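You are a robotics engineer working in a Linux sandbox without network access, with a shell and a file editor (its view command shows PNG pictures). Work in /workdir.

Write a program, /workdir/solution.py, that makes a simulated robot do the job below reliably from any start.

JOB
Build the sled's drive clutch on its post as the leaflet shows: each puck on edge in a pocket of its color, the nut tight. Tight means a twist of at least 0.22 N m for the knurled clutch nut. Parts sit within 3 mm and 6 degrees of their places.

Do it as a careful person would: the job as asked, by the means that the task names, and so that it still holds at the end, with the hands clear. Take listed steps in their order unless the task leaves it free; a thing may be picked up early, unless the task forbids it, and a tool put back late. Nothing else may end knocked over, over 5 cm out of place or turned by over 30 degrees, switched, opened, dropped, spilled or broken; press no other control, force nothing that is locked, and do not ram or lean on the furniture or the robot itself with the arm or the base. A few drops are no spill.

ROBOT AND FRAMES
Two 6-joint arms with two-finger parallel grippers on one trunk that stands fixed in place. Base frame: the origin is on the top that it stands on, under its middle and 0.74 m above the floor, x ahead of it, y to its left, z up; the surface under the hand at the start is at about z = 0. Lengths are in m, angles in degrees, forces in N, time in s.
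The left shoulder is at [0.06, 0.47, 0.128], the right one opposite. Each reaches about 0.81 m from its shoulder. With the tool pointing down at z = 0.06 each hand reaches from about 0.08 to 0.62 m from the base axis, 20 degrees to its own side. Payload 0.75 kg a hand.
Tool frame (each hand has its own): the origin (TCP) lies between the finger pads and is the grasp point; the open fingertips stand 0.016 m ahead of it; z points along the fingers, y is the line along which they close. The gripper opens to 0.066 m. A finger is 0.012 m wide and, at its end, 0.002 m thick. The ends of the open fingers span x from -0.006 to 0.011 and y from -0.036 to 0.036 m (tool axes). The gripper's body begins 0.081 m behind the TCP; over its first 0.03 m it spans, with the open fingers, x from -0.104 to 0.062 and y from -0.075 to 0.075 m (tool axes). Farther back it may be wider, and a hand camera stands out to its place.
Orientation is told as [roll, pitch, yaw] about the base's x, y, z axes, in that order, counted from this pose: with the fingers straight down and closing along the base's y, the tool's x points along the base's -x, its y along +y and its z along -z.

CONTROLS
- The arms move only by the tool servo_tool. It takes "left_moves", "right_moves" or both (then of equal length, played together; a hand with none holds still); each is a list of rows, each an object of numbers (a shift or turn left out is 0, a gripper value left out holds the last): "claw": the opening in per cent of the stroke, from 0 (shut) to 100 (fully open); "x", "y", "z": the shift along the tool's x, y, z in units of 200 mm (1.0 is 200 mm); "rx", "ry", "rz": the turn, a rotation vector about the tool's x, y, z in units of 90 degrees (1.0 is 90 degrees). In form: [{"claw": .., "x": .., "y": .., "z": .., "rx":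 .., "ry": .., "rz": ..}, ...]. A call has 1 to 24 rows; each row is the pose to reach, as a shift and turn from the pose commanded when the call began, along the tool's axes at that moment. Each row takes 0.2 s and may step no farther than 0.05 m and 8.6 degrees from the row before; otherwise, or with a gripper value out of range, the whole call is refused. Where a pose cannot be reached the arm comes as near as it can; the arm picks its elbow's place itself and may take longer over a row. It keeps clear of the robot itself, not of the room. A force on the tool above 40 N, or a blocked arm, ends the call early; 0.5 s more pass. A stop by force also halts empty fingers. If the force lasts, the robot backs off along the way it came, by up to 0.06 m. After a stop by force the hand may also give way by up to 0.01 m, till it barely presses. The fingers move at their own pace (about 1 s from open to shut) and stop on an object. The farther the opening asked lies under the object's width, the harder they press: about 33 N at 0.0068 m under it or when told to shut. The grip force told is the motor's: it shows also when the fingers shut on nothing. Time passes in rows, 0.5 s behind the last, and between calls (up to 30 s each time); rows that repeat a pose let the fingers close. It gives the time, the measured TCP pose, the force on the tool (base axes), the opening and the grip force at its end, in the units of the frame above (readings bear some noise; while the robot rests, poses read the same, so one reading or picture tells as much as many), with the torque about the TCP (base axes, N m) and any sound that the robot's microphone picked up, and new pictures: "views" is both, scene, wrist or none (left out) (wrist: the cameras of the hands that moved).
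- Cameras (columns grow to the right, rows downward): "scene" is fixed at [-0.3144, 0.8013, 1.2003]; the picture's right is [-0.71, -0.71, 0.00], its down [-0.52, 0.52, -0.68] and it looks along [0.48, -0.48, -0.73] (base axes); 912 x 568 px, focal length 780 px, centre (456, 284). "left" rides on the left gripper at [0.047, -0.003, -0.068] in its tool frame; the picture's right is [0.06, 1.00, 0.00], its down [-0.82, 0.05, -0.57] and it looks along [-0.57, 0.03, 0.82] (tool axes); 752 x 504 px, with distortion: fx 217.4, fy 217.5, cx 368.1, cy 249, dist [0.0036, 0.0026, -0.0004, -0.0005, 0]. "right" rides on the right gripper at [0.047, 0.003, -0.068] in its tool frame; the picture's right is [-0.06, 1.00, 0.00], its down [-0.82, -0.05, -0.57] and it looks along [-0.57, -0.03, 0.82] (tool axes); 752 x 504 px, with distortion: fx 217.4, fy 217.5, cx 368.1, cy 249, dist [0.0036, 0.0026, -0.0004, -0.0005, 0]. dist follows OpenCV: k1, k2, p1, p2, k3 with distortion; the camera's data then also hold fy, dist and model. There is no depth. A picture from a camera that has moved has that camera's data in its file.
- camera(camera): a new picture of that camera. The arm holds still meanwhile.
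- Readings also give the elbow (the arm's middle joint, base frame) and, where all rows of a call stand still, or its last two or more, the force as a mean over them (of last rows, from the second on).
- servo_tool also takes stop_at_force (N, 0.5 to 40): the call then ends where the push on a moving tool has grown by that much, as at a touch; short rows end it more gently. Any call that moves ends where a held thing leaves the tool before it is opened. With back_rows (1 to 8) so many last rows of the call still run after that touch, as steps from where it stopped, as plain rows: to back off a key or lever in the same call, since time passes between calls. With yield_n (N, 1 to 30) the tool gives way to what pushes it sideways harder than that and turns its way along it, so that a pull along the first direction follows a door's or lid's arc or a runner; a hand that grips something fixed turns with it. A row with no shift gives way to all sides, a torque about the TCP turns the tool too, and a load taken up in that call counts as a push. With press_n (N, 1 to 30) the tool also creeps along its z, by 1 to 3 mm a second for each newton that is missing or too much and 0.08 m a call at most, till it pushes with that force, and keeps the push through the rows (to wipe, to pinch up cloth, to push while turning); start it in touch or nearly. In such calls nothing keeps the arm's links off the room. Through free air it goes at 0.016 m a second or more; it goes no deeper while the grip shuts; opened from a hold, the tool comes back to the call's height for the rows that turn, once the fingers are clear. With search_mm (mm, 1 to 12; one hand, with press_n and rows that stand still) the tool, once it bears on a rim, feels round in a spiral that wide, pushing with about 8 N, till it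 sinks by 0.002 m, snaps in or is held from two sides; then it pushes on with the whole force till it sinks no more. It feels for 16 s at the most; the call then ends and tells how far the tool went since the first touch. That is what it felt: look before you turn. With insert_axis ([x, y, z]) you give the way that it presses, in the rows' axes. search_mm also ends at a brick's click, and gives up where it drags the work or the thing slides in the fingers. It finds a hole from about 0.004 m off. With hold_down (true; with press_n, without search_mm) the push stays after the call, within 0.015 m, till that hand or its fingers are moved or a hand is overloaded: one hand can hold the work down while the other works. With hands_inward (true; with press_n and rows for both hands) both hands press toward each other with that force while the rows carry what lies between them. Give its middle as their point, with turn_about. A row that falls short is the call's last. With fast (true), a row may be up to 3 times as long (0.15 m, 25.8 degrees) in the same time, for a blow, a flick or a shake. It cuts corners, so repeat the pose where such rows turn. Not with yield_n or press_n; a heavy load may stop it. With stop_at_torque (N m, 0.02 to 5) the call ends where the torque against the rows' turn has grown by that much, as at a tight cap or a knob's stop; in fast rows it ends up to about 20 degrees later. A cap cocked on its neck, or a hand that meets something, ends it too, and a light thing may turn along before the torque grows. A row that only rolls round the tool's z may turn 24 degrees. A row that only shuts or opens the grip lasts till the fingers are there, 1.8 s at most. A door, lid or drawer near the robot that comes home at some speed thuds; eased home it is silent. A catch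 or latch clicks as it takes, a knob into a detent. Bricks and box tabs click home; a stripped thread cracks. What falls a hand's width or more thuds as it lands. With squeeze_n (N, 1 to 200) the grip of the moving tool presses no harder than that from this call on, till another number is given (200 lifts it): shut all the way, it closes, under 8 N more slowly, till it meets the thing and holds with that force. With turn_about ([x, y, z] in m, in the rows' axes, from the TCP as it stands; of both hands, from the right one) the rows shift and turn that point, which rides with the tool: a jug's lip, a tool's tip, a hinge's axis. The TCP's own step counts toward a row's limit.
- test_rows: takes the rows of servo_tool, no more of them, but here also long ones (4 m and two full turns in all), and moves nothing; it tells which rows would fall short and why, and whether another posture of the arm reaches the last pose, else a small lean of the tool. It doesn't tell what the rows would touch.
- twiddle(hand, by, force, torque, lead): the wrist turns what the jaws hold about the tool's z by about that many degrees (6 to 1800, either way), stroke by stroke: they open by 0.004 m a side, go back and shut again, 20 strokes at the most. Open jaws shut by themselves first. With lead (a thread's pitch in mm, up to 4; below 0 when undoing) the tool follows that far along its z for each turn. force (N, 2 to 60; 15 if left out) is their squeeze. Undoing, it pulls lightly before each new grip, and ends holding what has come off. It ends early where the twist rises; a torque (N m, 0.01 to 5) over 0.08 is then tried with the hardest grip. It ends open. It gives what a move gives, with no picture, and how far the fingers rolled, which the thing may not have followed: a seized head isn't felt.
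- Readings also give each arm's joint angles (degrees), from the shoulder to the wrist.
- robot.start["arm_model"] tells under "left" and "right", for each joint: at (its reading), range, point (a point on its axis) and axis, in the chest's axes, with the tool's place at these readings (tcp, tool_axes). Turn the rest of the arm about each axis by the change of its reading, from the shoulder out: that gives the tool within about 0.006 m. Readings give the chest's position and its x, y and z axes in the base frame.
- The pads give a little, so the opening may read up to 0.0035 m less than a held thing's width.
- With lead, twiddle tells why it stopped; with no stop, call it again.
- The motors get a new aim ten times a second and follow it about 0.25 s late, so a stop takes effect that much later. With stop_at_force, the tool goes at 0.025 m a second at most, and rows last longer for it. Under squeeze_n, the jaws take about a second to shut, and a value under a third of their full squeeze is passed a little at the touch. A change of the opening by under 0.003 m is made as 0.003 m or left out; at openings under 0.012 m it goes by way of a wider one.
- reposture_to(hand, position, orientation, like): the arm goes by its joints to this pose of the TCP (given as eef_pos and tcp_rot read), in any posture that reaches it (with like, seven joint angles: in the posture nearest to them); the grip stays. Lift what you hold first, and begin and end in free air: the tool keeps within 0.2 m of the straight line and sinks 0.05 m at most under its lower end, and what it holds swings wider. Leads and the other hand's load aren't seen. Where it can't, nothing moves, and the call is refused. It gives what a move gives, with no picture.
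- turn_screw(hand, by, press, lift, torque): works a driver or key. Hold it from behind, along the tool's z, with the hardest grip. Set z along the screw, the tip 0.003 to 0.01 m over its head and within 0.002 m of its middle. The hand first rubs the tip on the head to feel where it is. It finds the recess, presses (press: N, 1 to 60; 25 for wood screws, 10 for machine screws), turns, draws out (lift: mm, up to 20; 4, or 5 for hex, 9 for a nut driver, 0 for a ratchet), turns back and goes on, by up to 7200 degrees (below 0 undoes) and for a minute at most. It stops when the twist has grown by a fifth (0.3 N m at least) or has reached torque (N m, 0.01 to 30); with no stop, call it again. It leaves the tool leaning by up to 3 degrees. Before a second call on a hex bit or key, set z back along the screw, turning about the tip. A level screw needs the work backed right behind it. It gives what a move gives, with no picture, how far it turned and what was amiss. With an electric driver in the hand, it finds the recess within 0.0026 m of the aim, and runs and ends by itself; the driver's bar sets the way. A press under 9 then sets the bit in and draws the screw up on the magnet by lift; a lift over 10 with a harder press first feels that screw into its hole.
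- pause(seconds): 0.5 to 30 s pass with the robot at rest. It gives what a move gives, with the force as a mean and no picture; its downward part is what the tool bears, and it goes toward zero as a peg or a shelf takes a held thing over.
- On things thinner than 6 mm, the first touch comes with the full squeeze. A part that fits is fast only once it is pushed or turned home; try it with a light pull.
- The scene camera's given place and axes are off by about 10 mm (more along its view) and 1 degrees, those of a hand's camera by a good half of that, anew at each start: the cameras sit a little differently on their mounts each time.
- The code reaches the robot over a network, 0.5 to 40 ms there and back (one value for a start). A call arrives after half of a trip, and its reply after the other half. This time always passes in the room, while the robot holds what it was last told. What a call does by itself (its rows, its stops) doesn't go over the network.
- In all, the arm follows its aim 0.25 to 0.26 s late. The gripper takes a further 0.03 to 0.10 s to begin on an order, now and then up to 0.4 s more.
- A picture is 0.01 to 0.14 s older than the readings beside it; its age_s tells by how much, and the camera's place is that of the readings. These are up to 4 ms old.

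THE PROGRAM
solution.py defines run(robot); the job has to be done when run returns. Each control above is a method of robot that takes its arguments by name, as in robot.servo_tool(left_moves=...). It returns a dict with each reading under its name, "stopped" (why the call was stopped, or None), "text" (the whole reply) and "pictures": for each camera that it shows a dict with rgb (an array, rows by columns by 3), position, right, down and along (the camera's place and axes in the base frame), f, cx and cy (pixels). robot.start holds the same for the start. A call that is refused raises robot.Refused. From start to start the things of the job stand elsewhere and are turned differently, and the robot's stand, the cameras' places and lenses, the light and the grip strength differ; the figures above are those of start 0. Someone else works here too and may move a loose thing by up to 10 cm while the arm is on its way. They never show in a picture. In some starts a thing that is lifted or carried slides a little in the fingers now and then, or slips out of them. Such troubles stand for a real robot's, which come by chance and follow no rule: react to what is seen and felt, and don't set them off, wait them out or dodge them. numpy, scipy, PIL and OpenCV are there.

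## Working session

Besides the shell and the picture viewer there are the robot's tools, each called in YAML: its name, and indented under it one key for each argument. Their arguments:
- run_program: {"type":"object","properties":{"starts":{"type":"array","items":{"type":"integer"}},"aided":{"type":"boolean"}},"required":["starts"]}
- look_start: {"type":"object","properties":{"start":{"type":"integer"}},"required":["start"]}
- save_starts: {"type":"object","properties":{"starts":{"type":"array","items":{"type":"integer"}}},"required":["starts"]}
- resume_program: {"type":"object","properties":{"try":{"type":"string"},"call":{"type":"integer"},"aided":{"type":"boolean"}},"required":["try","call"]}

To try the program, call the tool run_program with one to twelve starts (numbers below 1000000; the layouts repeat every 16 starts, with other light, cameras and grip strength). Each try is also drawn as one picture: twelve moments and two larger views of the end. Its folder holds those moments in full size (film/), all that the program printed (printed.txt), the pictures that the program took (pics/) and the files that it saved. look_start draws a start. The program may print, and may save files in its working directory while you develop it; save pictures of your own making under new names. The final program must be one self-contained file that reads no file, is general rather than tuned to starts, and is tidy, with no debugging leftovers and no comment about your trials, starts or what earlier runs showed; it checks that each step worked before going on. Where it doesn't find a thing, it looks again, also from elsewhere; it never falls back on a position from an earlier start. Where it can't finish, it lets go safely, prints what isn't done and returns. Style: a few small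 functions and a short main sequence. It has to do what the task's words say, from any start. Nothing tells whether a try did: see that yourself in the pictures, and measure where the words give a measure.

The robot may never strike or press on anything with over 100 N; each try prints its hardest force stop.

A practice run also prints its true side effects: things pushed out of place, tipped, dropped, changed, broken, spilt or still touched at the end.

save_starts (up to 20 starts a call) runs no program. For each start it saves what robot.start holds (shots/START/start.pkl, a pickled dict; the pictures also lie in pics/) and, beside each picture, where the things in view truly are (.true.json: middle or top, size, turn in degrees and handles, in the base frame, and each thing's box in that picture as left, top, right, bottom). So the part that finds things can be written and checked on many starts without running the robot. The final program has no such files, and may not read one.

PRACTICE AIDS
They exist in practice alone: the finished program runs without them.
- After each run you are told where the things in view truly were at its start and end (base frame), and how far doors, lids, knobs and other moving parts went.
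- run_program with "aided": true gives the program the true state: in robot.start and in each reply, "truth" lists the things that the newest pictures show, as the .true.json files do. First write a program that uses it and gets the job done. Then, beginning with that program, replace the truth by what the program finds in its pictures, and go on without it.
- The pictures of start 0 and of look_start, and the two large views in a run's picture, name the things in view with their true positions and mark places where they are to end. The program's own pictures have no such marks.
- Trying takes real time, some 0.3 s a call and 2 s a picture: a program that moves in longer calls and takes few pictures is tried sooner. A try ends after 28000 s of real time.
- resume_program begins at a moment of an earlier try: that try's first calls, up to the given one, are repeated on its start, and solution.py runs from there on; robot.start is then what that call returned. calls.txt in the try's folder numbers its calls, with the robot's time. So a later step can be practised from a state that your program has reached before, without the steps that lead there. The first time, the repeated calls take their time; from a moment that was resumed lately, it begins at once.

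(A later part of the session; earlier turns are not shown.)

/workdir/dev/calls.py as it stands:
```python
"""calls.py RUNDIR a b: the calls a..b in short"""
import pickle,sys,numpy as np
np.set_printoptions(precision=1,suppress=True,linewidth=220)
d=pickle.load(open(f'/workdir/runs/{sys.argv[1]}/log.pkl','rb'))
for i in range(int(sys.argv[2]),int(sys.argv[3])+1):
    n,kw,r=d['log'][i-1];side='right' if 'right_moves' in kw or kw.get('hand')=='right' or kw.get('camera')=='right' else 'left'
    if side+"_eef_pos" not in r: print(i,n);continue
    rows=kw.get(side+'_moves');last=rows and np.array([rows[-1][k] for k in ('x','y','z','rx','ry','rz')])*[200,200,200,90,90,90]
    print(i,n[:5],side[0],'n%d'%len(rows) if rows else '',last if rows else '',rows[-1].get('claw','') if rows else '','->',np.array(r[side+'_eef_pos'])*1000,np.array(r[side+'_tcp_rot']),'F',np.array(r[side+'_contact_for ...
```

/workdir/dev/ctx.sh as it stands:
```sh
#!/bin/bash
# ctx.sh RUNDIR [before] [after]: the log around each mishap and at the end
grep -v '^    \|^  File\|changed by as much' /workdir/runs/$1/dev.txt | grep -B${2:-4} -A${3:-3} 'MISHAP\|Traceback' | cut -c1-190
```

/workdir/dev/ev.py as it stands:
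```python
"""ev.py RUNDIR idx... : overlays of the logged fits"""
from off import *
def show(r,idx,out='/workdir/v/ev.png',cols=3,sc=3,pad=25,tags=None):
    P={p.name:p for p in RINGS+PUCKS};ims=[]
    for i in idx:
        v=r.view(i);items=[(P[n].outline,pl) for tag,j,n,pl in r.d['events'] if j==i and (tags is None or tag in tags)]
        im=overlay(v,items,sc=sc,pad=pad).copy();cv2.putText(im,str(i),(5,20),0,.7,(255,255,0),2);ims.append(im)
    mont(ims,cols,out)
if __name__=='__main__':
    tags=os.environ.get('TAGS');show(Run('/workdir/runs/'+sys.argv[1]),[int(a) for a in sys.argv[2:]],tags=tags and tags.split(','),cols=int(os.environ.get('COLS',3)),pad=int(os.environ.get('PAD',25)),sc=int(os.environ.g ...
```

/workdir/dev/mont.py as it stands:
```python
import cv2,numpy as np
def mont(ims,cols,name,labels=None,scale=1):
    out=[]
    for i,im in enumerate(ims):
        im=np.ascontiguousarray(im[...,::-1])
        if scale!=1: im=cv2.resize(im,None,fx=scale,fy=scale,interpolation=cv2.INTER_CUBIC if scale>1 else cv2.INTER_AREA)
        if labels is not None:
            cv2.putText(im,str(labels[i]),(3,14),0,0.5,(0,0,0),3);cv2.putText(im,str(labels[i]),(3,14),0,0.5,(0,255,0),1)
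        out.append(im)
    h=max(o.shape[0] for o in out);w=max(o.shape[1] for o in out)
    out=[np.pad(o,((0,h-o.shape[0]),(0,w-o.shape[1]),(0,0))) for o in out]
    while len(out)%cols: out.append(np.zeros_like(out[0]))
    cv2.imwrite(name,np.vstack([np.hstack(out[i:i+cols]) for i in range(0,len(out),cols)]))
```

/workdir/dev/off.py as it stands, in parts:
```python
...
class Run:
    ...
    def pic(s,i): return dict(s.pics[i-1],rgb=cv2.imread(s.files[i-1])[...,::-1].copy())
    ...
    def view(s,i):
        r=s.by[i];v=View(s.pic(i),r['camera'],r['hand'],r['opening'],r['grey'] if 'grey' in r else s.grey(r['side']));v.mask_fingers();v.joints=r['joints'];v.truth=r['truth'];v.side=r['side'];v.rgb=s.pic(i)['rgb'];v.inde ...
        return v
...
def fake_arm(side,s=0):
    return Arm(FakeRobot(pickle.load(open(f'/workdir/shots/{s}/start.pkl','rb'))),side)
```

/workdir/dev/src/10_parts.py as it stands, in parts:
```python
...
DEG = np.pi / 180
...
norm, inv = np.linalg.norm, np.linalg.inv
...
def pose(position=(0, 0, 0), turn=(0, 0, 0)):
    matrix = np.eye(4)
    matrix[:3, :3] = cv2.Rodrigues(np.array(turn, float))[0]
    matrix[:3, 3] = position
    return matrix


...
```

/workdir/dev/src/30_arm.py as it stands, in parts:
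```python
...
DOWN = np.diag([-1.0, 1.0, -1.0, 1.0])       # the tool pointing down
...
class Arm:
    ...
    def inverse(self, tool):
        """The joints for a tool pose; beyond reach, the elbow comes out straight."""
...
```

View /workdir/v/ev.png

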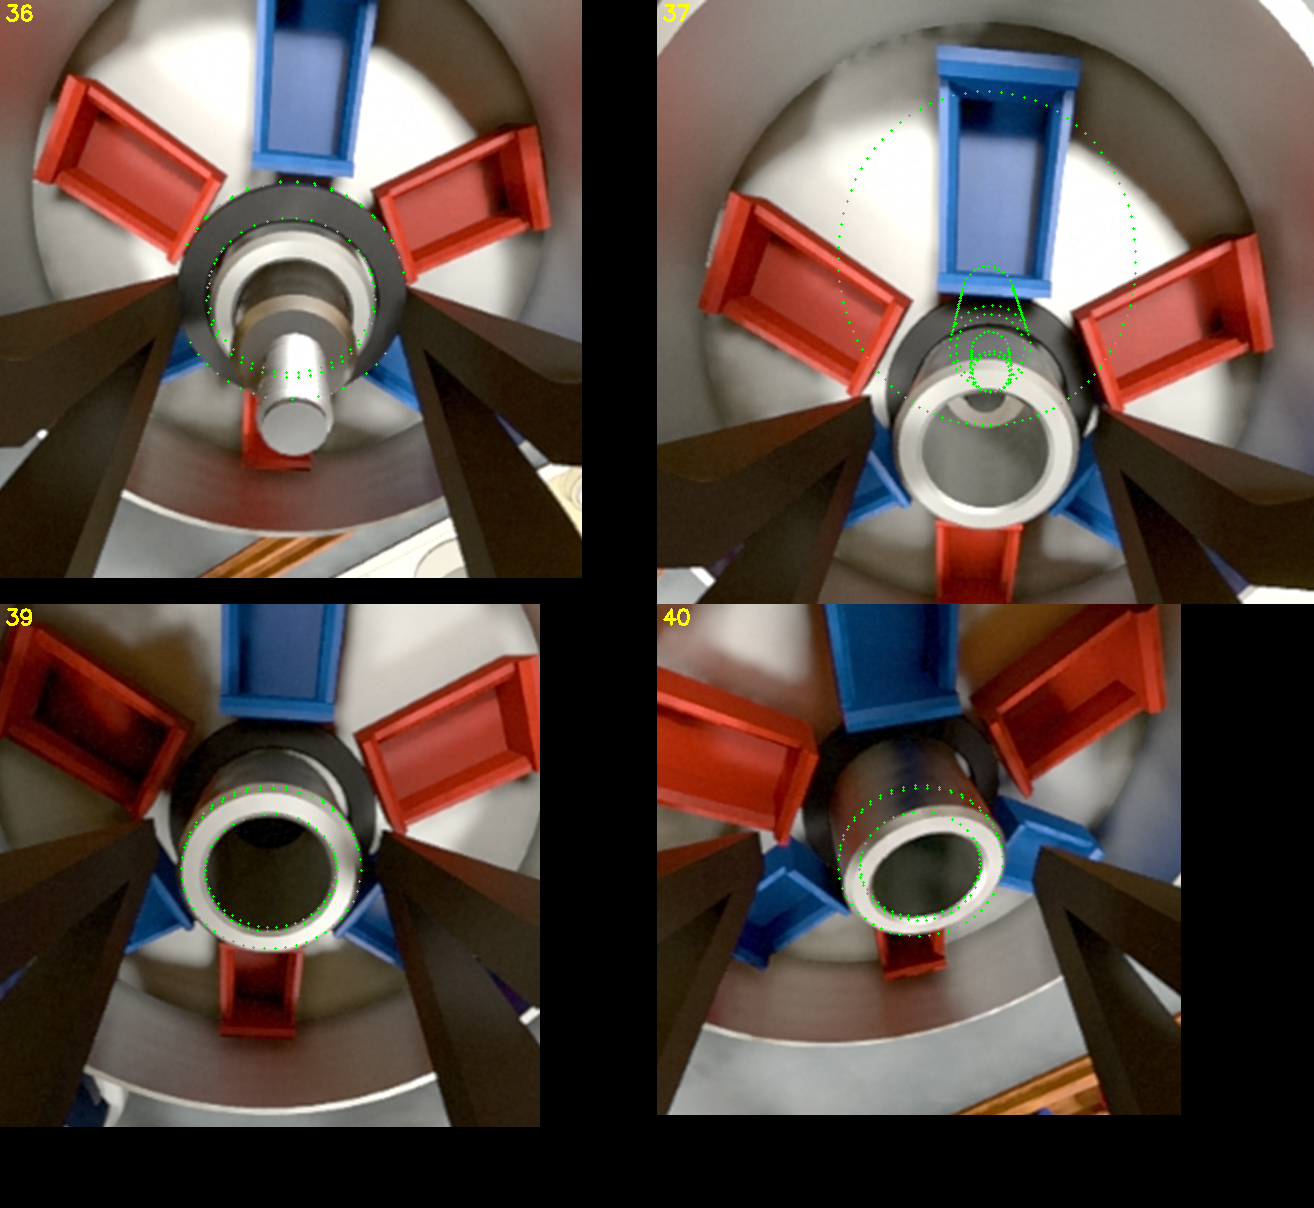

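```bash
cd /workdir; for s in 15 17; do echo "== $s"; dev/ctx.sh 019_start$s 3 0 | cut -c1-150 | head -24; done; echo == 21; dev/ctx.sh 019_start21 14 2 | cut -c1-150
```

```text
== 15
  checkpoint ===== 11 call 368 t 838
  seen #71 blue puck [ 304.1 -214.2   24.9] m0.61 TRUE [ 305 -195] z19 tilt90
  gripped right [ 3.5  0.  11.9] open 0.0 tipz 37.1 lean 2 F23
  MISHAP 380 the blue puck isn't between the fingers
  seen #72 blue puck [ 311.8 -216.6   -2.7] m0.72 TRUE [ 305 -196] z19 tilt90
   !! 388 servo_tool stopped in row 4 (right hand): the force on the tool passed its limit at 54 N (the readings are from after the []
  MISHAP 388 the right arm was stopped in row 4 (right hand): the force on the tool passed its limit at 54 N (the readings are from after the stop)
--
   !! 397 servo_tool None []
   !! 398 servo_tool None []
   !! 399 servo_tool None []
  MISHAP 399 the blue puck isn't between the fingers
--
   !! 407 servo_tool None []
   !! 408 servo_tool None []
   !! 409 servo_tool None []
  MISHAP 409 the blue puck isn't between the fingers
--
   !! 417 servo_tool None []
   !! 418 servo_tool None []
   !! 419 servo_tool None []
  MISHAP 419 the blue puck isn't between the fingers
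--
   !! 427 servo_tool None []
== 17
  held #30 shift [0.  0.2 0. ] turn [ 0.   0.2 -0. ] m0.65 open 37.8
  sighted [ 16.2 -25.9] z152.3 tilt [ 0.6 -1. ] TRUE [ 17. -26.] z149 tilt1
  held #31 shift [-0.5 -0.2  0. ] turn [ 0.5 -0.5 -0. ] m0.20 open 37.8
  MISHAP 129 the sliding sheave has shifted in the fingers
--
  seen #78 red puck [103.5  33.    7.6] m0.77 TRUE [117  37] z8 tilt180
  seen #79 red puck [104.3  32.2   7.5] m0.89 TRUE [117  37] z8 tilt180
  gripped left [ 0.3  0.  -6.5] open 26.9 tipz 0.9 lean 0 F33
  MISHAP 443 the red puck isn't between the fingers
  seen #80 red puck [103.6  30.9   7.3] m0.86 TRUE [116  35] z8 tilt180
  gripped left [ 2.3  0.  -6.6] open 26.9 tipz 0.7 lean 0 F33
  MISHAP 454 the red puck isn't between the fingers
  seen #81 red puck [104.6  30.5   7.3] m0.88 TRUE [117  35] z8 tilt180
  gripped left [ 0.   0.  -7.2] open 26.9 tipz 0.1 lean 0 F32
  MISHAP 465 the red puck isn't between the fingers
  seen #82 red puck [103.7  30.    7.2] m0.88 TRUE [116  35] z8 tilt180
  gripped left [ 0.5  0.  -6.3] open 26.9 tipz 0.9 lean 0 F33
  MISHAP 476 the red puck isn't between the fingers
  seen #83 red puck [104.   29.7   7.9] m0.90 TRUE [117  34] z8 tilt180
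  gripped left [ 0.6  0.  -5.4] open 26.9 tipz 2.5 lean 0 F33
  MISHAP 487 the red puck isn't between the fingers
  seen #84 red puck [103.   26.9   7.3] m0.92 TRUE [116  31] z8 tilt180
  gripped left [ 0.2  0.  -5.3] open 26.9 tipz 2.0 lean 0 F32
  MISHAP 499 the red puck isn't between the fingers
== 21
  stack #31 [293.7 227.2   0.5] tilt [ 0.2 -0.4] yaw -34.4 m0.67
  seated #31 sliding sheave [-0.2  0.3 -0.2] [-0.1 -0.3] m0.81 TRUE [299 230] z62 tilt0
  checkpoint ===== 3 call 108 t 248
  seen #32 black spring seat [458.   17.5  16.7] m0.69 TRUE [465  20] z14 tilt0
  gripped left [ 2.4  0.  -1.1] open 52.1 tipz 16.5 lean 20 F32
  held #33 shift [-0.3 -0.3  1. ] turn [-0.2 -0.6  0.1] m0.64 open 52.1
  stack #33 [294.  227.4   1.3] tilt [ 0.4 -0.4] yaw -34.4 m0.66
  sighted [ 19.5 -21.7] z158.6 tilt [-0.7  0.4] TRUE [ 20. -21.] z157 tilt1
  held #34 shift [ 0.  -0.  -0.2] turn [ 0.7 -0.1 -0.3] m0.50 open 52.1
  stack #34 [294.5 227.3   1.5] tilt [ 0. -0.] yaw -34.4 m0.55
  sighted [-0.2  1. ] z121.8 tilt [0.2 1. ] TRUE [-0.  1.] z121 tilt1
  settled [-0.3  0.3] z117.5 tilt [-0.3  0.2] [ 0.3  1.  -1. ]
  through [-0.8 -1.2] z106.8 tilt [-0.2  0.3] TRUE [-0. -1.] z98 tilt13
  held #35 shift [-2.3 -0.9 -1.1] turn [-0.2 -0.5  0.1] m0.28 open 52.1
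  MISHAP 127 the black spring seat has shifted in the fingers
  aside left [405.7 333.1   1.8] got [408.3 332.5   3.5] [-0.7  1.7  5.4]
  seen #36 black spring seat [407.8 334.5   2.2] m0.56 TRUE [412 337] z0 tilt0
--
  puck down rad,up,tan [ 1.  -1.7  0.3] axis [0.2 0.5] 
  stack #56 [293.7 227.4   1. ] tilt [ 0.3 -0.3] yaw -36.2 m0.65
  seated #56 red puck [-1.4 -2.  -0.3] [ 0.8 -4.6] m0.57 TRUE [337 202] z94 tilt90
  checkpoint ===== 7 call 259 t 574
  seen #57 blue puck [248.2  -3.6  20.6] m0.67 TRUE [255  -1] z19 tilt90
  gripped left [0.4 0.  0.2] open 14.8 tipz 20.8 lean 0 F33
  held #58 shift [-1.  -0.2  0.4] turn [1.2 0.  0.4] m0.66 open 14.8
  stack #58 [292.7 227.1  -0.6] tilt [-0.3 -0.5] yaw -36.5 m0.59
  puck rad,up,tan [ 0.1 57.8  0.6] axis [ 0.2 -0.1] TRUE [43. 18.] z150 tilt90
  stack #59 [292.5 226.7   0.2] tilt [-0.  0.] yaw -35.8 m0.55
  puck rad,up,tan [ 1.2 15.2 -1.1] axis [ 1.  -0.1] TRUE [42. 20.] z108 tilt90
  puck down rad,up,tan [0.9 0.1 0.7] axis [ 0.4 -0.2] 
  stack #60 [292.8 227.   -0.2] tilt [-0.1 -0. ] yaw -36.8 m0.58
  seated #60 blue puck [2.7 5.8 0.2] [0.8 0.2] m0.64 TRUE [343 248] z94 tilt90
Traceback (most recent call last):
<run_path>.Trouble: the blue puck isn't in its pocket
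```

```bash
cd /workdir/dev; python3 calls.py 019_start15 370 381; python3 calls.py 019_start15 384 400;  python3 - <<'EOF'
import pickle
d=pickle.load(open('/workdir/runs/019_start15/log.pkl','rb'))
print(d['log'][397][2]['text'][-400:])
EOF
grep "seen.*puck" ../runs/019_start15/dev.txt | cut -c1-100; PAD=60 SC=3 COLS=3 python3 ev.py 019_start15 71 72 73
```

```text
370 repos r    -> [ 260.9 -420.8  293.2] [-0.6 -0.8  0.4] F [3.3 0.5 3.3] o65.8  
371 servo r n24 [-42.3 215.2 217.7  -0.8  -0.2  -0.3] 54.545454545454554 -> [ 303.6 -209.6   70.6] [-0.5 -0.9  0.9] F [-0.9 -1.2 -0.1] o35.9  
372 camera
373 servo r n7 [-4.9 -5.8 21.5  0.   0.1 -1.1]  -> [ 308.9 -215.9   49.7] [-0.5 -0.8  1.7] F [-2.6 -2.9 -1.2] o35.9  
374 servo r n7 [-0.5  1.6 -0.8 -0.   0.  -0.1]  -> [ 307.9 -214.4   49. ] [-0.7 -0.7  2.1] F [1.4 1.8 0. ] o35.9  
375 servo r n8 [-1.2  0.6 -1.2 -0.1 -0.1  0.1]  -> [ 311.8 -213.7   51.4] [-0.4 -0.9  1.7] F [ 1.2  1.8 -0.9] o35.9  
376 servo r n7 [ 1.8  0.4 15.2  0.   0.1 -0.2]  -> [ 311.1 -204.7   47.6] [ 1.6 -2.1  2.3] F [-1.7  2.2 15.3] o36.5  
377 servo r n6 [ 0.  0.  0. -0. -0.  0.] 0.0 -> [ 312.1 -206.8   49.1] [ 1.2 -2.3  2.4] F [-2.8  0.2 17.1] o0.0  
378 servo r n4 [ -3.1   6.2 -13.1  -1.7  -1.5  -0.5]  -> [ 312.2 -206.6   49.3] [ 1.3 -2.3  2.3] F [-1.  -1.3  2.6] o0.0  
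379 servo r n6 [ 0.  0.  0.  0. -0. -0.] 54.545454545454554 -> [ 312.3 -206.7   49.4] [ 1.3 -2.4  2.6] F [-0.6  0.4 -0.3] o36.1  
380 servo r n7 [ -1.9   0.9 -30.2  -0.1  -0.1  -0.1]  -> [ 312.1 -207.    77.9] [ 1.1 -2.4  2.5] F [ 0.  -0.4 -0.4] o36.1  
381 repos r    -> [ 312.3 -206.8   78. ] [ 1.2 -2.5  2.5] F [2.  1.  0.2] o36.1  
384 camera
385 servo r n11 [-5.4 -2.9 58.7 -0.   0.1  0.5]  -> [ 317.6 -213.3   27.4] [ 0.2 -1.2  1.7] F [1.9 2.1 8.6] o36.1  
386 servo r n6 [ 0.5 -1.4  2.6  0.4  0.3  0.2]  -> [ 317.2 -214.2   27.6] [ 0.1 -1.1  1.5] F [-4.  -1.4 11.9] o35.9  
387 servo r n6 [ 0.2 -0.9  2.7  0.3  0.2  0.1]  -> [ 317.3 -215.8   27.6] [-0.3 -0.8  1.6] F [-5.8 -3.3 19.6] o35.2  
388 servo r n8 [ 0.8  0.1 17.6  0.1  0.1  0.1]  -> [ 317.3 -216.1   27.5] [-0.2 -1.3  1.7] F [-2.  -2.5  7.3] o35.6  STOP
389 repos r    -> [ 317.3 -216.    27.6] [-0.2 -1.3  1.8] F [-4.1 -1.5 11.4] o35.4  
390 servo r n24 [  -7.8    0.2 -191.1   -0.4   -0.9    0.5]  -> [ 321.2 -214.7  202.1] [-1.3 -1.   1. ] F [ 0.5  0.6 -2.6] o36.1  
391 servo r n3 [-0.   0.3  7.1  0.7  0.7  0.1]  -> [ 321.5 -214.3  204.1] [-1.3 -1.2  1. ] F [1.6 2.9 1.6] o36.1  
392 servo r n15 [  6.8   1.  153.9  -0.3   0.3  -0.4] 54.545454545454554 -> [ 317.7 -215.6   50.2] [-1.2 -0.6  1. ] F [ 0.2 -0.9  0.3] o36.1  
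393 camera
394 servo r n6 [ 5.   1.7  8.7 -0.5 -0.1  0.2]  -> [ 311.5 -214.8   41.4] [-0.6 -0.8  0.9] F [-1.4 -0.8 -1.4] o36.1  
395 servo r n7 [-0.3  0.4 14.3 -0.1  0.   0.1]  -> [ 311.7 -216.1   26. ] [-0.7 -0.6  0.6] F [-1.7 -2.3 -1. ] o36.1  
396 servo r n6 [ 0.  0.  0.  0. -0.  0.] 0.0 -> [ 311.4 -215.7   26.2] [-0.6 -0.5  0.6] F [ 0.4  1.6 -0.5] o26.8  
397 servo r n4 [ 1.2 -1.5  1.3  0.2  0.3  0.7]  -> [ 311.9 -215.6   26.4] [-0.5 -0.6  0.2] F [-1.2 -0.8  0. ] o26.8  
398 servo r n6 [-0.  0. -0. -0. -0.  0.] 54.545454545454554 -> [ 312.  -215.7   26.3] [-0.5 -0.7  0.2] F [ 0.9  0.2 -1. ] o35.9  
399 servo r n7 [ -1.3  -0.1 -30.1  -0.   -0.2   0.5]  -> [ 312.2 -216.7   53.8] [-0.6 -0.6 -0.5] F [ 1.4  1.1 -0.8] o35.9  
400 repos r    -> [ 312.2 -216.7   53.9] [-0.6 -0.6 -0.5] F [ 0.2  1.1 -0.6] o35.9  
-0.31]
right_wrist_torque: [0.07, -0.04, -0.02]
right_opening: 0.0359
right_grasp_force: 0.1
right_joint angles: [45.7, 11.9, 0.0, 115.7, -1.0, 52.3, 46.1]
right_elbow: [0.144, -0.3841, 0.409]
right joints allow a turn about the tool's z of: [130.0, -220.0]
chest position: [-0.0002, -0.0001, 0.128]
chest axes: [[1.0, 0.0, 0.0], [0.0, 1.0, 0.0], [0.0, 0.0, 1.0]]
stops so far: 1, the hardest at 54 N
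  seen #49 red puck [307.2  34.4  20.1] m0.58 TRUE [305  45] z19 tilt90
  seen #53 blue puck [308.  -59.3  16.2] m0.54 TRUE [305 -51] z19 tilt90
  seen #57 red puck [307.  -12.5  18. ] m0.49 TRUE [305  -3] z19 tilt90
  seen #61 blue puck [ 306.3 -149.9   25. ] m0.65 TRUE [ 305 -147] z19 tilt90
  seen #62 blue puck [104.1   4.5  16.6] m0.67 TRUE [105  10] z14 tilt90
  seen #66 red puck [ 302.8 -102.4   30.8] m0.54 TRUE [305 -99] z19 tilt90
  seen #67 red puck [106.2   9.5  17.2] m0.64 TRUE [106  16] z14 tilt90
  seen #71 blue puck [ 304.1 -214.2   24.9] m0.61 TRUE [ 305 -195] z19 tilt90
  seen #72 blue puck [ 311.8 -216.6   -2.7] m0.72 TRUE [ 305 -196] z19 tilt90
  seen #73 blue puck [ 307.3 -215.1   19.5] m0.78 TRUE [ 306 -213] z17 tilt18
  seen #74 blue puck [ 306.9 -218.    20.7] m0.79 TRUE [ 306 -214] z17 tilt18
  seen #75 blue puck [ 307.4 -218.5   20.2] m0.85 TRUE [ 307 -215] z17 tilt19
  seen #76 blue puck [ 308.2 -218.6   20.3] m0.84 TRUE [ 307 -215] z17 tilt20
```

View /workdir/v/ev.png

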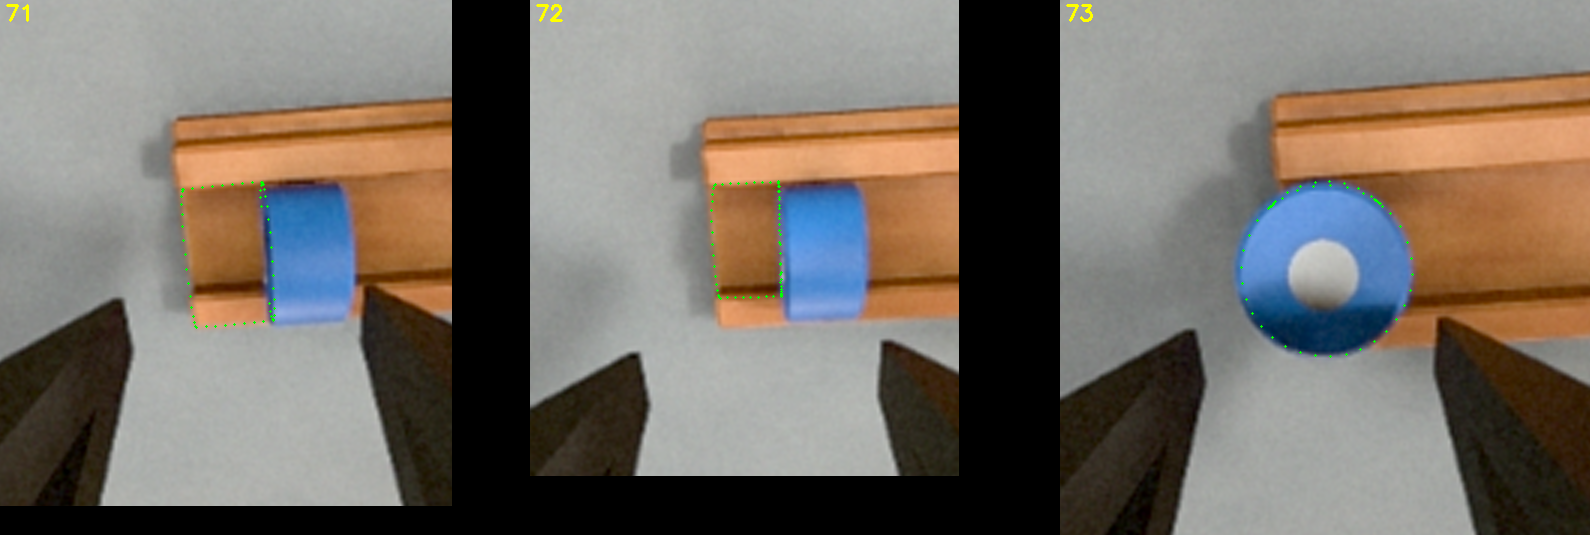

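```bash
cd /workdir/dev; python3 - <<'EOF'
from off import *
r=Run('/workdir/runs/019_start8');ims=[]
for i in (94,95,96,97,98,99):
    v=r.view(i) if i in r.by else None
    im=r.pic(i)['rgb'];im=(255*(im/255)**.6).astype(np.uint8)
    ims.append(cv2.resize(im[120:340,258:478],None,fx=2.2,fy=2.2,interpolation=cv2.INTER_CUBIC))
mont(ims,3,'/workdir/v/a.png')
EOF
python3 calls.py 019_start8 493 496; grep -A12 "call 494" ../runs/019_start8/dev.txt | cut -c1-150
```

```text
493 servo l n6 [ 0. -0.  0.  0. -0.  0.] 0.0 -> [142.8  70.9  22.2] [  1.6   1.3 -84.7] F [-0.2  1.6 -0.3] o37.1  
494 servo l n7 [  0.6   1.1 -29.8  -0.1   0.   -0.1]  -> [144.2  70.9  49.2] [  1.6   1.6 -84.7] F [ 1.1 -3.3 -1. ] o37.1  
495 servo l n24 [  72.6  245.  -139.8   -1.3   -0.6  -35.2]  -> [144.3  70.9 129.6] [  1.8   1.6 -84.4] F [-1.  -0.9 -0.8] o0.0  STOP
496 repos l    -> [144.3  70.9 129.6] [  1.8   1.6 -84.4] F [ 0.9 -4.1  0.8] o0.0  
  checkpoint ===== nut call 494 t 1136
   !! 495 servo_tool stopped in row 5 (left hand): the held thing left the tool; the commanded pose is now the measured one []
  MISHAP 495 the left arm was stopped in row 5 (left hand): the held thing left the tool
  seen #96 clutch nut [191.3  64.5  -4.3] m0.51 TRUE [190  70] z0 tilt180
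  gripped left [0.3 0.  7.1] open 36.6 tipz 2.8 lean 0 F32
  checkpoint ===== nut call 508 t 1167
  held #97 shift [-1.7 -0.1  1.8] turn [ 0.4 -3.3 -0. ] m0.44 open 36.6
  stack #97 [353.6 173.9   0.4] tilt [-0.1 -0.7] yaw 53.3 m0.56
  sighted [ 21.8 -21.9] z156.1 tilt [-1.9  2.6] TRUE [ 21. -20.] z161 tilt179
  held #98 shift [-0.6 -0.2  0.9] turn [ 1.  -0.8  0. ] m0.43 open 36.6
  stack #98 [353.8 174.4   0.4] tilt [ 0.1 -0.1] yaw 53.3 m0.63
  sighted [ 0.1 -1. ] z155.0 tilt [0.2 1.3] TRUE [-1.  1.] z161 tilt177
  settled [0.  0.2] z157.4 tilt [0.  0.1] [-1.1  0.4 -1.9]
```

View /workdir/v/a.png

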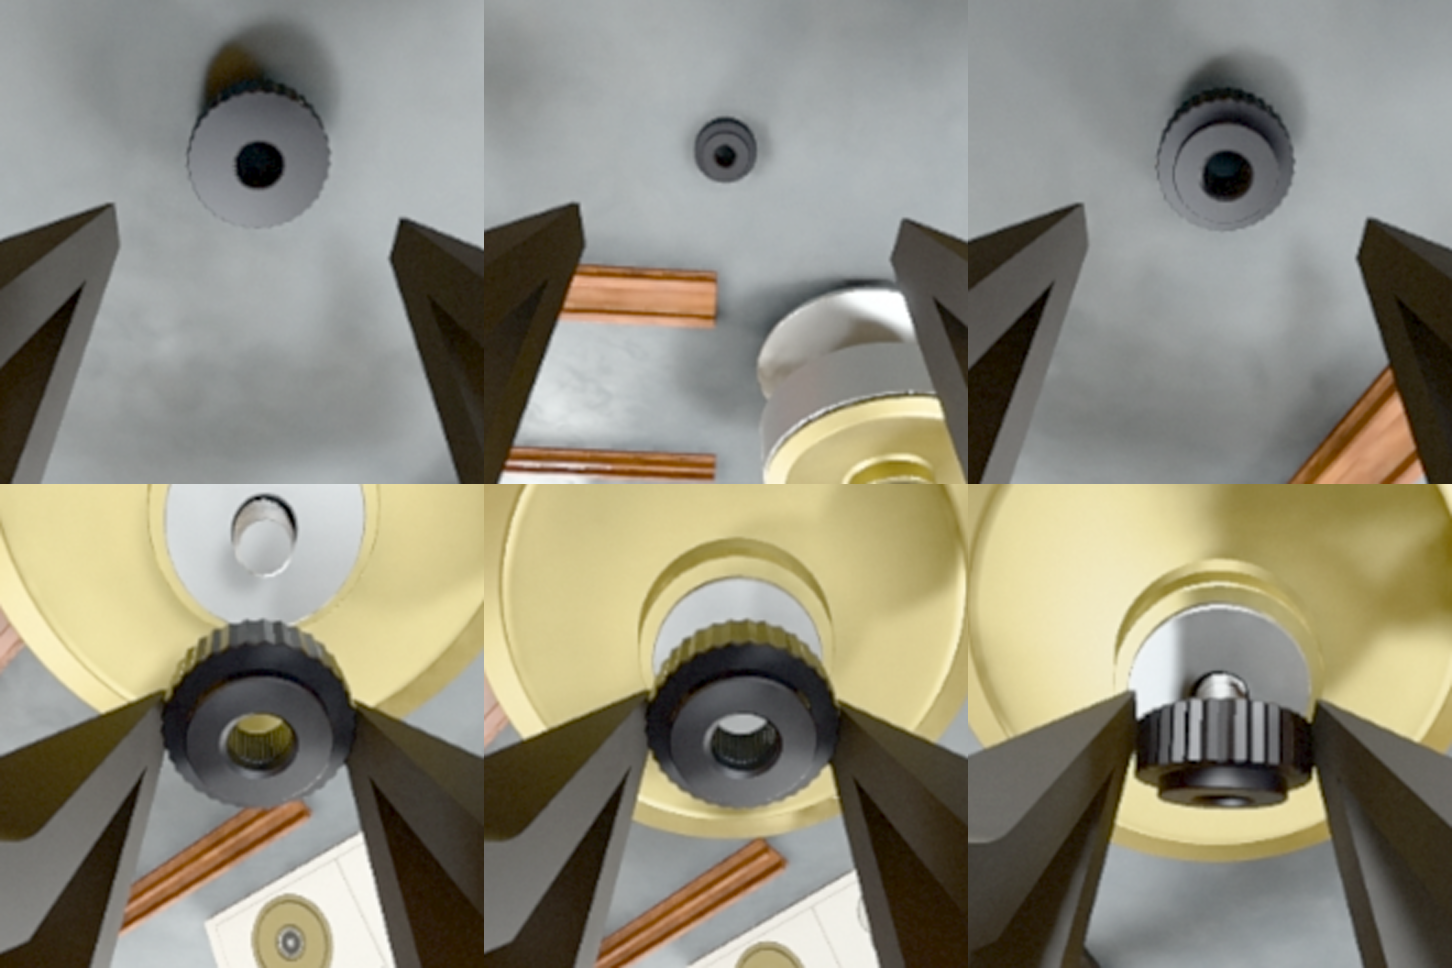

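```bash
cd /workdir/dev; cat > drops.py <<'EOF'
import pickle,sys,glob,re,numpy as np
for f in sorted(sum([glob.glob(f'/workdir/runs/{a}_*/log.pkl') for a in sys.argv[1:]],[])):
    L=pickle.load(open(f,'rb'))['log'];last={}
    for i,(n,kw,r) in enumerate(L):
        for s in ('left','right'):
            rows=kw.get(s+'_moves')
            if rows and rows[-1].get('claw')==0: last[s]=(r['time'],np.array(r[s+'_eef_pos']),r[s+'_opening'])
            if rows and r['stopped'] and 'left the tool' in r['stopped']:
                t,p,o=last[s];print(f.split('/')[-2],i+1,s,r['stopped'][8:18],'after %.1f s'%(r['time']-t),'width %.0f'%(o*1000),'from',(p*1000).round(),'at',(np.array(r[s+'_eef_pos'])*1000).round(),'thud' if 'thud' in r['text'] else '')
EOF
python3 drops.py 01[2-9]; python3 - <<'EOF'
import glob,re,numpy as np
for f in sorted(glob.glob('/workdir/runs/01[89]_*/dev.txt')):
    o=[];part=''
    for l in open(f):
        m=re.match(r'\s+seen #\d+ (.*?) \[',l)
        if m: part=m[1].split()[-1];first=True
        m=re.match(r'\s+held #(\d+) shift \[(.*?)\] turn \[(.*?)\] m(\S+)',l)
        if m:
            s=np.array(m[2].split(),float);t=np.array(m[3].split(),float)
            if np.linalg.norm(s)>3 or np.linalg.norm(t)>5 or float(m[4])<.35: o.append('%s#%s%s%s/%s'%(part,m[1],s.round().astype(int),t[:2].round().astype(int),m[4]))
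    print(f.split('/')[-2][4:],' '.join(o))
EOF
dev=..; ./ctx.sh 019_start10 4 2 | cut -c1-140
```

```text
017_start2 114 left in row 3 ( after 19.0 s width 36 from [304. 133. 154.] at [284. 118. 155.] 
018_start1 73 right in row 11  after 4.8 s width 42 from [467. -73.  26.] at [436. -69. 201.] thud
018_start4 199 left in row 15  after 6.1 s width 52 from [106. -60.  19.] at [223.  -0. 218.] thud
019_start10 201 right in row 12  after 10.1 s width 52 from [ 469. -102.   27.] at [122.   7.  58.] thud
019_start8 393 left in row 5 ( after 1.9 s width 33 from [426.  36.  23.] at [426.  36.  52.] 
019_start8 495 left in row 5 ( after 4.0 s width 37 from [143.  71.  22.] at [144.  71. 130.] 
019_start9 90 left in row 8 ( after 14.8 s width 43 from [103. -62.  20.] at [247.  78. 150.] thud
start0 puck#52[-1  0  3][1 0]/0.67 puck#69[-1  0  3][-3  0]/0.75
start1 
start3 puck#57[ 1  0 -4][0 0]/0.48 puck#61[-2  1  5][0 0]/0.57 puck#70[ 3  0 -8][0 0]/0.57
start4 puck#59[ 2  0 -8][1 0]/0.48 cover#87[0 0 5][0 0]/0.59
start6 washer#25[-1  0 -1][0 0]/0.25 seat#37[-3  0  0][1 1]/0.61 seat#39[-2  1  1][-1  0]/0.26 seat#41[-3 -1  1][ 1 -1]/0.64
start7 washer#25[ 0  1 -2][0 1]/0.31 puck#50[-1 -1  4][0 0]/0.49 puck#54[-3  0  3][-1  0]/0.54
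start10 washer#25[-2  0 -2][0 2]/0.28 puck#54[-1  0  4][0 0]/0.55 puck#62[  3   0 -12][0 0]/0.61 puck#70[3 0 3][0 0]/0.64 puck#74[ 0  0 -6][0 0]/0.67
start11 seat#48[ 0  0 -1][0 1]/0.34 puck#68[ 2  0 -3][-1  0]/0.41
start12 sheave#31[-5  0  2][ 0 -1]/0.21 seat#41[-1  0  2][-2 -6]/0.38 puck#55[ 1 -1 -4][0 0]/0.45 washer#99[ 0  0 -3][1 0]/0.69 nut#105[-3  0  4][ 0 -2]/0.65
start13 washer#25[-4  1 -5][ 0 -7]/0.23
start14 
start15 seat#36[0 0 0][-6  2]/0.31 puck#54[ 2  0 -6][0 0]/0.31 puck#63[-2  1  3][1 0]/0.46
start17 sheave#31[0 0 0][0 0]/0.20
start21 seat#35[-2 -1 -1][0 0]/0.28
start8 puck#54[ 2  0 -6][0 0]/0.59 puck#58[-2 -2  4][0 0]/0.54
start9 
  sighted [1.  0.7] z139.9 tilt [-0.6  0.4] TRUE [ 1. -0.] z138 tilt1
  settled [0.1 2.2] z134.9 tilt [ 0.2 -0.3] [-2.   0.9 -2.3]
  through [ 0.3 -0.6] z127.5 tilt [-0.1  0.2] TRUE [ 1. -1.] z121 tilt12
  held #25 shift [-1.6 -0.2 -1.5] turn [-0.4  2.1  0.2] m0.28 open 42.8
  MISHAP 83 the white thrust washer has shifted in the fingers
  aside left [148.2 111.7   1.6] got [149.4 110.9   2.8] [ 0.6 -1.6  1.5]
  seen #26 white thrust washer [150.2 111.8   0.8] m0.67 TRUE [145 116] z0 tilt0
--
  checkpoint ===== 5 call 189 t 405
  seen #46 black spring seat [ 466.1 -102.9   17.6] m0.58 TRUE [ 465 -105] z14 tilt0
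  gripped right [-0.   0.  -2.8] open 52.4 tipz 14.8 lean 0 F33
   !! 201 servo_tool stopped in row 12 (right hand): the held thing left the tool; the commanded pose is now the measured one ['heard: thud'
  MISHAP 201 the right arm was stopped in row 12 (right hand): the held thing left the tool
  seen #48 black spring seat [119.2   0.1   1.1] m0.63 TRUE [115   5] z0 tilt0
  gripped left [-2.5  0.   0.3] open 52.4 tipz 1.5 lean 1 F32
--
  puck rad,up,tan [ 2.1 66.7 -1.3] axis [0.2 2.1] TRUE [-19.  44.] z159 tilt90
  stack #63 [306.6 175.1   0.1] tilt [ 0.1 -0. ] yaw -8.6 m0.52
  puck rad,up,tan [ 0.3 16.9  0.8] axis [0.8 2. ] TRUE [-16.  43.] z110 tilt90
  puck down rad,up,tan [-1.9  8.7  3.3] axis [0.1 1.4] 
  MISHAP 296 the red puck doesn't go into its pocket
  aside left [149.4 107.6   1.4] got [151.5 106.5   2.8] [ 0.8 -2.2  2.7]
  seen #64 red puck [152.8 112.6  15.6] m0.79 TRUE [148 117] z14 tilt90
--
  puck rad,up,tan [ 0.7 64.1 -1.6] axis [1.  1.9] TRUE [-28. -37.] z156 tilt90
  stack #75 [306.9 177.2   0. ] tilt [-0.   0.1] yaw -10.0 m0.50
  puck rad,up,tan [ 0.2 15.   0.3] axis [0.8 1.6] TRUE [-30. -35.] z107 tilt90
  puck down rad,up,tan [-0.3  5.2 -3.2] axis [0.3 2.4] 
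  MISHAP 377 the red puck doesn't go into its pocket
  aside left [150.4 110.5   5.3] got [150.9 108.6   7.1] [-1.   0.6  4.1]
  seen #76 red puck [154.  120.8  16.1] m0.71 TRUE [150 125] z14 tilt90
--
  stack #100 [306.6 176.4   0.7] tilt [ 0.4 -0. ] yaw -3.9 m0.61
  seated #100 steel washer [ 0.7 -0.9 -1.1] [-0.3 -1. ] m0.63 TRUE [300 180] z133 tilt0
  checkpoint ===== 15 call 546 t 1227
  seen #101 clutch nut [446.9 324.6   0. ] m0.67 TRUE [439 327] z0 tilt0
  MISHAP 549 the clutch nut isn't where it was
  seen #103 clutch nut [444.4 322.7  -2.8] m0.57 TRUE [439 327] z0 tilt0
  gripped left [0.1 0.  5.6] open 37.1 tipz 2.8 lean 0 F32
```

```bash
cd /workdir/dev
cat > fric.py <<'EOF'
from off import *
arm=fake_arm('left');D=[]
def tool_of(p,e):
    t=pose(p);t[:3,:3]=Rotation.from_euler('xyz',e,degrees=True).as_matrix();return t@DOWN
for k,f in enumerate(sorted(glob.glob('/workdir/runs/01[89]_*/log.pkl'))):
    L=pickle.load(open(f,'rb'))['log'];cmd=None;q=None
    for i,(n,kw,r) in enumerate(L):
        if 'left_eef_pos' not in r: continue
        q1=arm.inverse(tool_of(r['left_eef_pos'],r['left_tcp_rot']))
        if n=='reposture_to' and kw['hand']=='left': cmd=tool_of(kw['position'],kw['orientation'])
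        rows=kw.get('left_moves')
        if rows and cmd is not None:
            C=[cmd@pose([.2*w[a] for a in 'xyz'],[90*DEG*w[a] for a in ('rx','ry','rz')]) for w in rows]
            Q=np.array([arm.inverse(c) for c in [cmd]+C]);cmd=C[-1]
            if r['stopped']: cmd=None
            elif len(rows)>=4 and 'claw' not in rows[-1]: D.append(dict(k=k,i=i+1,Q=Q,q0=q,q1=q1,open=r['left_opening'],pos=np.array(r['left_eef_pos'])))
        q=q1
pickle.dump(D,open('/tmp/fric.pkl','wb'));print(len(D))
for j in (0,1,2,3,4,5):
    A=np.array([(d['k'],(d['Q'][-2,j]-d['Q'][-1,j])/DEG,(d['q1'][j]-d['q0'][j])/DEG,(d['Q'][-2,j]-d['q1'][j])/DEG,(d['Q'][-2,j]-d['q0'][j])/DEG) for d in D if .03<d['open']<.06 and abs(d['open']-.0378)>.0006 and d['pos'][2]>.14 and len(d['Q'])<12])
    o=[]
    for lo,hi in ((0,.3),(.3,.45),(.45,.6),(.6,1),(1,2),(2,6)):
        for s in (1,-1):
            m=(np.sign(A[:,1].round(3))==s)&(abs(A[:,4])>=lo)&(abs(A[:,4])<hi)
            if m.sum()>3: o.append('%s%.2g:n%d %.2f±%.2f'%('+-'[s<0],lo,m.sum(),A[m,3].mean(),A[m,3].std()))
    print(j,' | '.join(o))
EOF
python3 fric.py
```

```text
3519
0 +0:n91 0.05±0.14 | -0:n67 -0.01±0.15 | +0.3:n66 0.15±0.13 | -0.3:n84 -0.16±0.11 | +0.45:n43 0.17±0.15 | -0.45:n60 -0.22±0.12 | +0.6:n42 0.24±0.15 | -0.6:n52 -0.34±0.16 | +1:n4 0.18±0.04 | -1:n6 -0.23±0.13 | +2:n5 0.06±0.20 | -2:n4 -0.12±0.14
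1 +0:n172 -0.22±0.22 | +0.3:n71 -0.27±0.28 | +0.45:n58 -0.44±0.27 | +0.6:n79 -0.52±0.42 | +1:n40 -1.20±0.39 | -1:n5 -1.83±0.03 | +2:n56 -0.83±0.34 | -2:n204 -2.48±0.49
2 +0:n140 -0.10±0.26 | +0.3:n55 -0.17±0.36 | +0.45:n35 -0.22±0.54 | +0.6:n57 -0.21±0.42 | -0.6:n4 -0.79±0.10 | +1:n83 -0.07±0.52 | -1:n15 -1.01±0.33 | +2:n172 -0.04±0.39 | -2:n39 -0.97±0.32
3 +0:n105 0.06±0.11 | -0:n151 -0.02±0.18 | +0.3:n64 0.18±0.16 | -0.3:n68 -0.09±0.19 | +0.45:n32 0.17±0.19 | -0.45:n31 -0.05±0.25 | +0.6:n25 0.23±0.23 | -0.6:n19 -0.12±0.15 | +1:n11 0.33±0.30 | -1:n17 -0.13±0.12 | +2:n7 0.12±0.10
4 +0:n7 0.15±0.17 | -0:n172 -0.11±0.20 | +0.3:n5 0.27±0.25 | -0.3:n53 -0.16±0.25 | +0.45:n6 0.27±0.14 | -0.45:n25 -0.12±0.35 | +0.6:n6 0.37±0.15 | -0.6:n31 -0.28±0.24 | -1:n83 -0.15±0.30 | +2:n32 0.30±0.21 | -2:n238 -0.19±0.25
5 +0:n89 0.01±0.20 | -0:n85 -0.05±0.14 | +0.3:n79 0.16±0.17 | -0.3:n55 -0.16±0.13 | +0.45:n38 0.14±0.17 | -0.45:n49 -0.17±0.20 | +0.6:n64 0.18±0.22 | -0.6:n54 -0.30±0.24 | +1:n8 0.30±0.24 | -1:n11 -0.27±0.26
```

```bash
cd /workdir/dev; python3 calls.py 019_start10 286 296;python3 calls.py 019_start10 369 377; for s in 10 11 12; do grep -B7 "doesn't go into" ../runs/019_start$s/dev.txt | cut -c1-120; done; grep -h "puck down" ../runs/019_*/dev.txt | sed 's/.*tan \[//; s/\].*//' | awk '{printf "%s,%s,%s  ", $1,$2,$3}'
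```

```text
286 servo l n7 [ 0.3 -0.6 14.9  0.  -0.  -0. ]  -> [265.4   4.6  23.6] [2.  0.  1.4] F [-0.5  1.6 -1.6] o35.7  
287 servo l n6 [ 0.  0.  0. -0.  0.  0.] 0.0 -> [265.1   4.1  23.9] [1.9 0.1 1.4] F [-1.2  3.6  0. ] o15.0  
288 servo l n7 [ -0.1   1.  -29.9  -0.   -0.   -0.1]  -> [265.6   3.8  51.6] [2.1 0.1 1.4] F [-2.   4.4 -1.3] o15.0  
289 servo l n24 [ -27.6  226.1 -112.    -0.5    1.4   70. ]  -> [286.6 228.  183.3] [  0.4   1.6 -68.3] F [ 0.3 -0.4  2.2] o15.0  
290 servo l n3 [-0.6 -1.3 -6.4 -0.2 -0.9 -0. ]  -> [286.2 228.  182.2] [  0.4   1.6 -68.3] F [-0.9  1.1 -1.7] o15.0  
291 servo l n7 [-2.1 -0.8 17.1  0.2  0.2  0.2]  -> [286.2 222.8 164.1] [  0.    1.7 -68.6] F [-0.2  1.1 -1.2] o15.0  
292 camera
293 servo l n14 [-4.5  0.8 50.4 -0.   0.1  0.2]  -> [288.7 221.5 114.2] [  0.1   1.7 -68.7] F [-0.2  0.  -2. ] o15.0  
294 camera
295 servo l n7 [-0.2 -0.1  0.7  0.   0.1 -0.6]  -> [288.1 221.  112.9] [  0.2   1.9 -68.2] F [-1.9  0.2 -1.7] o15.0  
296 servo l n13 [-0.6  0.2 18.7  0.  -0.   0.1]  -> [291.7 220.4 106. ] [  0.7   0.6 -68. ] F [-2.7  3.4 22.7] o15.0  
369 servo l n6 [-0.  0.  0. -0.  0. -0.] 0.0 -> [258.2 -92.7  29.7] [  1.5 -30.6   2. ] F [ 0.7 -3.6  0.3] o15.0  
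370 servo l n7 [-15.2   0.7 -25.7  -0.    0.1  -0.1]  -> [255.4 -91.4  55.6] [  1.9 -30.4   1.8] F [  2.1 -11.1   0.6] o15.0  
371 servo l n24 [-106.7  246.2 -116.7  -12.8   27.9  -46.3]  -> [277.4 148.7 219.3] [ 0.9 -1.6 49.9] F [ 4.1 -5.2  2. ] o15.0  
372 servo l n6 [ 2.4 -2.3 41.4 -0.6 -0.3  0.5]  -> [279.2 150.4 181.3] [ 1.  -1.4 49.8] F [ 0.4 -0.5  0.1] o15.0  
373 servo l n7 [ 1.4  0.7 17.  -0.3  0.1 -0. ]  -> [276.9 150.3 164.9] [ 1.2 -1.1 49.6] F [-0.7  0.6 -1.1] o15.0  
374 camera
375 servo l n13 [ 0.4  0.5 47.2 -0.2 -0.  -0.3]  -> [275.7 151.6 116.2] [ 1.5 -1.3 50.1] F [ 0.5 -1.7 -0.6] o15.0  
376 camera
377 servo l n12 [ 0.7 -0.7 18.3  0.   0.  -0.2]  -> [278.5 149.8 106.3] [ 0.7 -1.1 50.5] F [-0.2 -0.4  8.6] o15.0  
  gripped left [-0.8  0.  -0.7] open 15.0 tipz 7.9 lean 0 F33
  held #62 shift [  3.3  -0.  -11.6] turn [ 0.5 -0.   0.2] m0.61 open 15.0
  stack #62 [306.1 175.2   0.3] tilt [0.3 0.1] yaw -9.2 m0.59
  puck rad,up,tan [ 2.1 66.7 -1.3] axis [0.2 2.1] TRUE [-19.  44.] z159 tilt90
  stack #63 [306.6 175.1   0.1] tilt [ 0.1 -0. ] yaw -8.6 m0.52
  puck rad,up,tan [ 0.3 16.9  0.8] axis [0.8 2. ] TRUE [-16.  43.] z110 tilt90
  puck down rad,up,tan [-1.9  8.7  3.3] axis [0.1 1.4] 
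  MISHAP 296 the red puck doesn't go into its pocket
--
  gripped left [-0.3  0.  -2.1] open 15.0 tipz 13.3 lean 30 F32
  held #74 shift [-0.3 -0.2 -6.4] turn [ 0.2 -0.   1. ] m0.67 open 15.0
  stack #74 [307.2 177.3  -0.1] tilt [-0.2  0.2] yaw -10.4 m0.53
  puck rad,up,tan [ 0.7 64.1 -1.6] axis [1.  1.9] TRUE [-28. -37.] z156 tilt90
  stack #75 [306.9 177.2   0. ] tilt [-0.   0.1] yaw -10.0 m0.50
  puck rad,up,tan [ 0.2 15.   0.3] axis [0.8 1.6] TRUE [-30. -35.] z107 tilt90
  puck down rad,up,tan [-0.3  5.2 -3.2] axis [0.3 2.4] 
  MISHAP 377 the red puck doesn't go into its pocket
  gripped left [-0.4  0.  -2.1] open 14.7 tipz 20.4 lean 30 F32
  held #51 shift [-0.2 -1.8  1.3] turn [0.9 0.  0.5] m0.56 open 14.7
  stack #51 [246.4 125.5   0.6] tilt [0.6 0.4] yaw -44.4 m0.43
  puck rad,up,tan [ 1.3 52.2 -7.2] axis [-6.7  0.9] TRUE [ 37. -29.] z143 tilt90
  stack #52 [247.1 125.8   0.6] tilt [0.1 0.1] yaw -45.7 m0.44
  puck rad,up,tan [-0.9 16.   0.4] axis [-0.6  0.9] TRUE [ 29. -33.] z107 tilt90
  puck down rad,up,tan [ 3.1 12.4  0.6] axis [0.3 0.4] 
  MISHAP 239 the red puck doesn't go into its pocket
  gripped left [-0.3  0.  -1.3] open 14.9 tipz 21.1 lean 30 F32
  held #55 shift [ 1.3 -1.1 -4.3] turn [0.3 0.  0.5] m0.45 open 14.9
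  stack #55 [351.   78.    0.1] tilt [-0.3  0.1] yaw 2.4 m0.55
  puck rad,up,tan [ 1.7 60.4 -0. ] axis [ 1.1 -0.1] TRUE [45.  1.] z144 tilt90
  stack #56 [350.4  78.5   0.4] tilt [-0.1  0.1] yaw 1.4 m0.52
  puck rad,up,tan [ 0.7 17.3 -1. ] axis [ 0.2 -0.2] TRUE [43.  1.] z101 tilt90
  puck down rad,up,tan [3.  9.3 0.3] axis [ 0.8 -1.2] 
  MISHAP 296 the red puck doesn't go into its pocket
0.7,1.4,1.7  -0.,2.4,1.9  -1.9,8.7,3.3  -0.,0.8,0.8  0.,1.,-2.  -0.3,5.2,-3.2  0.7,0.9,-2.  0.9,1.,-0.  3.1,12.4,0.6  1.2,1.5,1.  1.9,1.9,2.4  -0.5,0.5,-0.4  0.9,2.6,-1.  -0.7,0.1,-0.8  0.8,1.5,-0.6  3.,9.3,0.3  0.2,0.2,0.6  0.2,0.6,0.7  -0.3,0.2,0.2  0.3,1.2,-1.  1.,2.3,-1.2  0.7,-0.2,0.1  0.7,-1.7,-0.2  1.,2.,0.5  -0.4,0.5,0.1  -1.,-0.3,0.8  0.8,1.1,-0.8  0.4,0.9,0.4  0.6,0.9,0.5  0.3,1.3,0.1  0.6,1.3,-1.  1.,-1.7,0.3  0.9,0.1,0.7  -0.2,1.1,0.9  -0.,3.4,0.9  -0.1,-2.8,0.8  0.7,1.8,-1.2  0.3,1.7,-0.4  0.9,0.4,-0.3  
```

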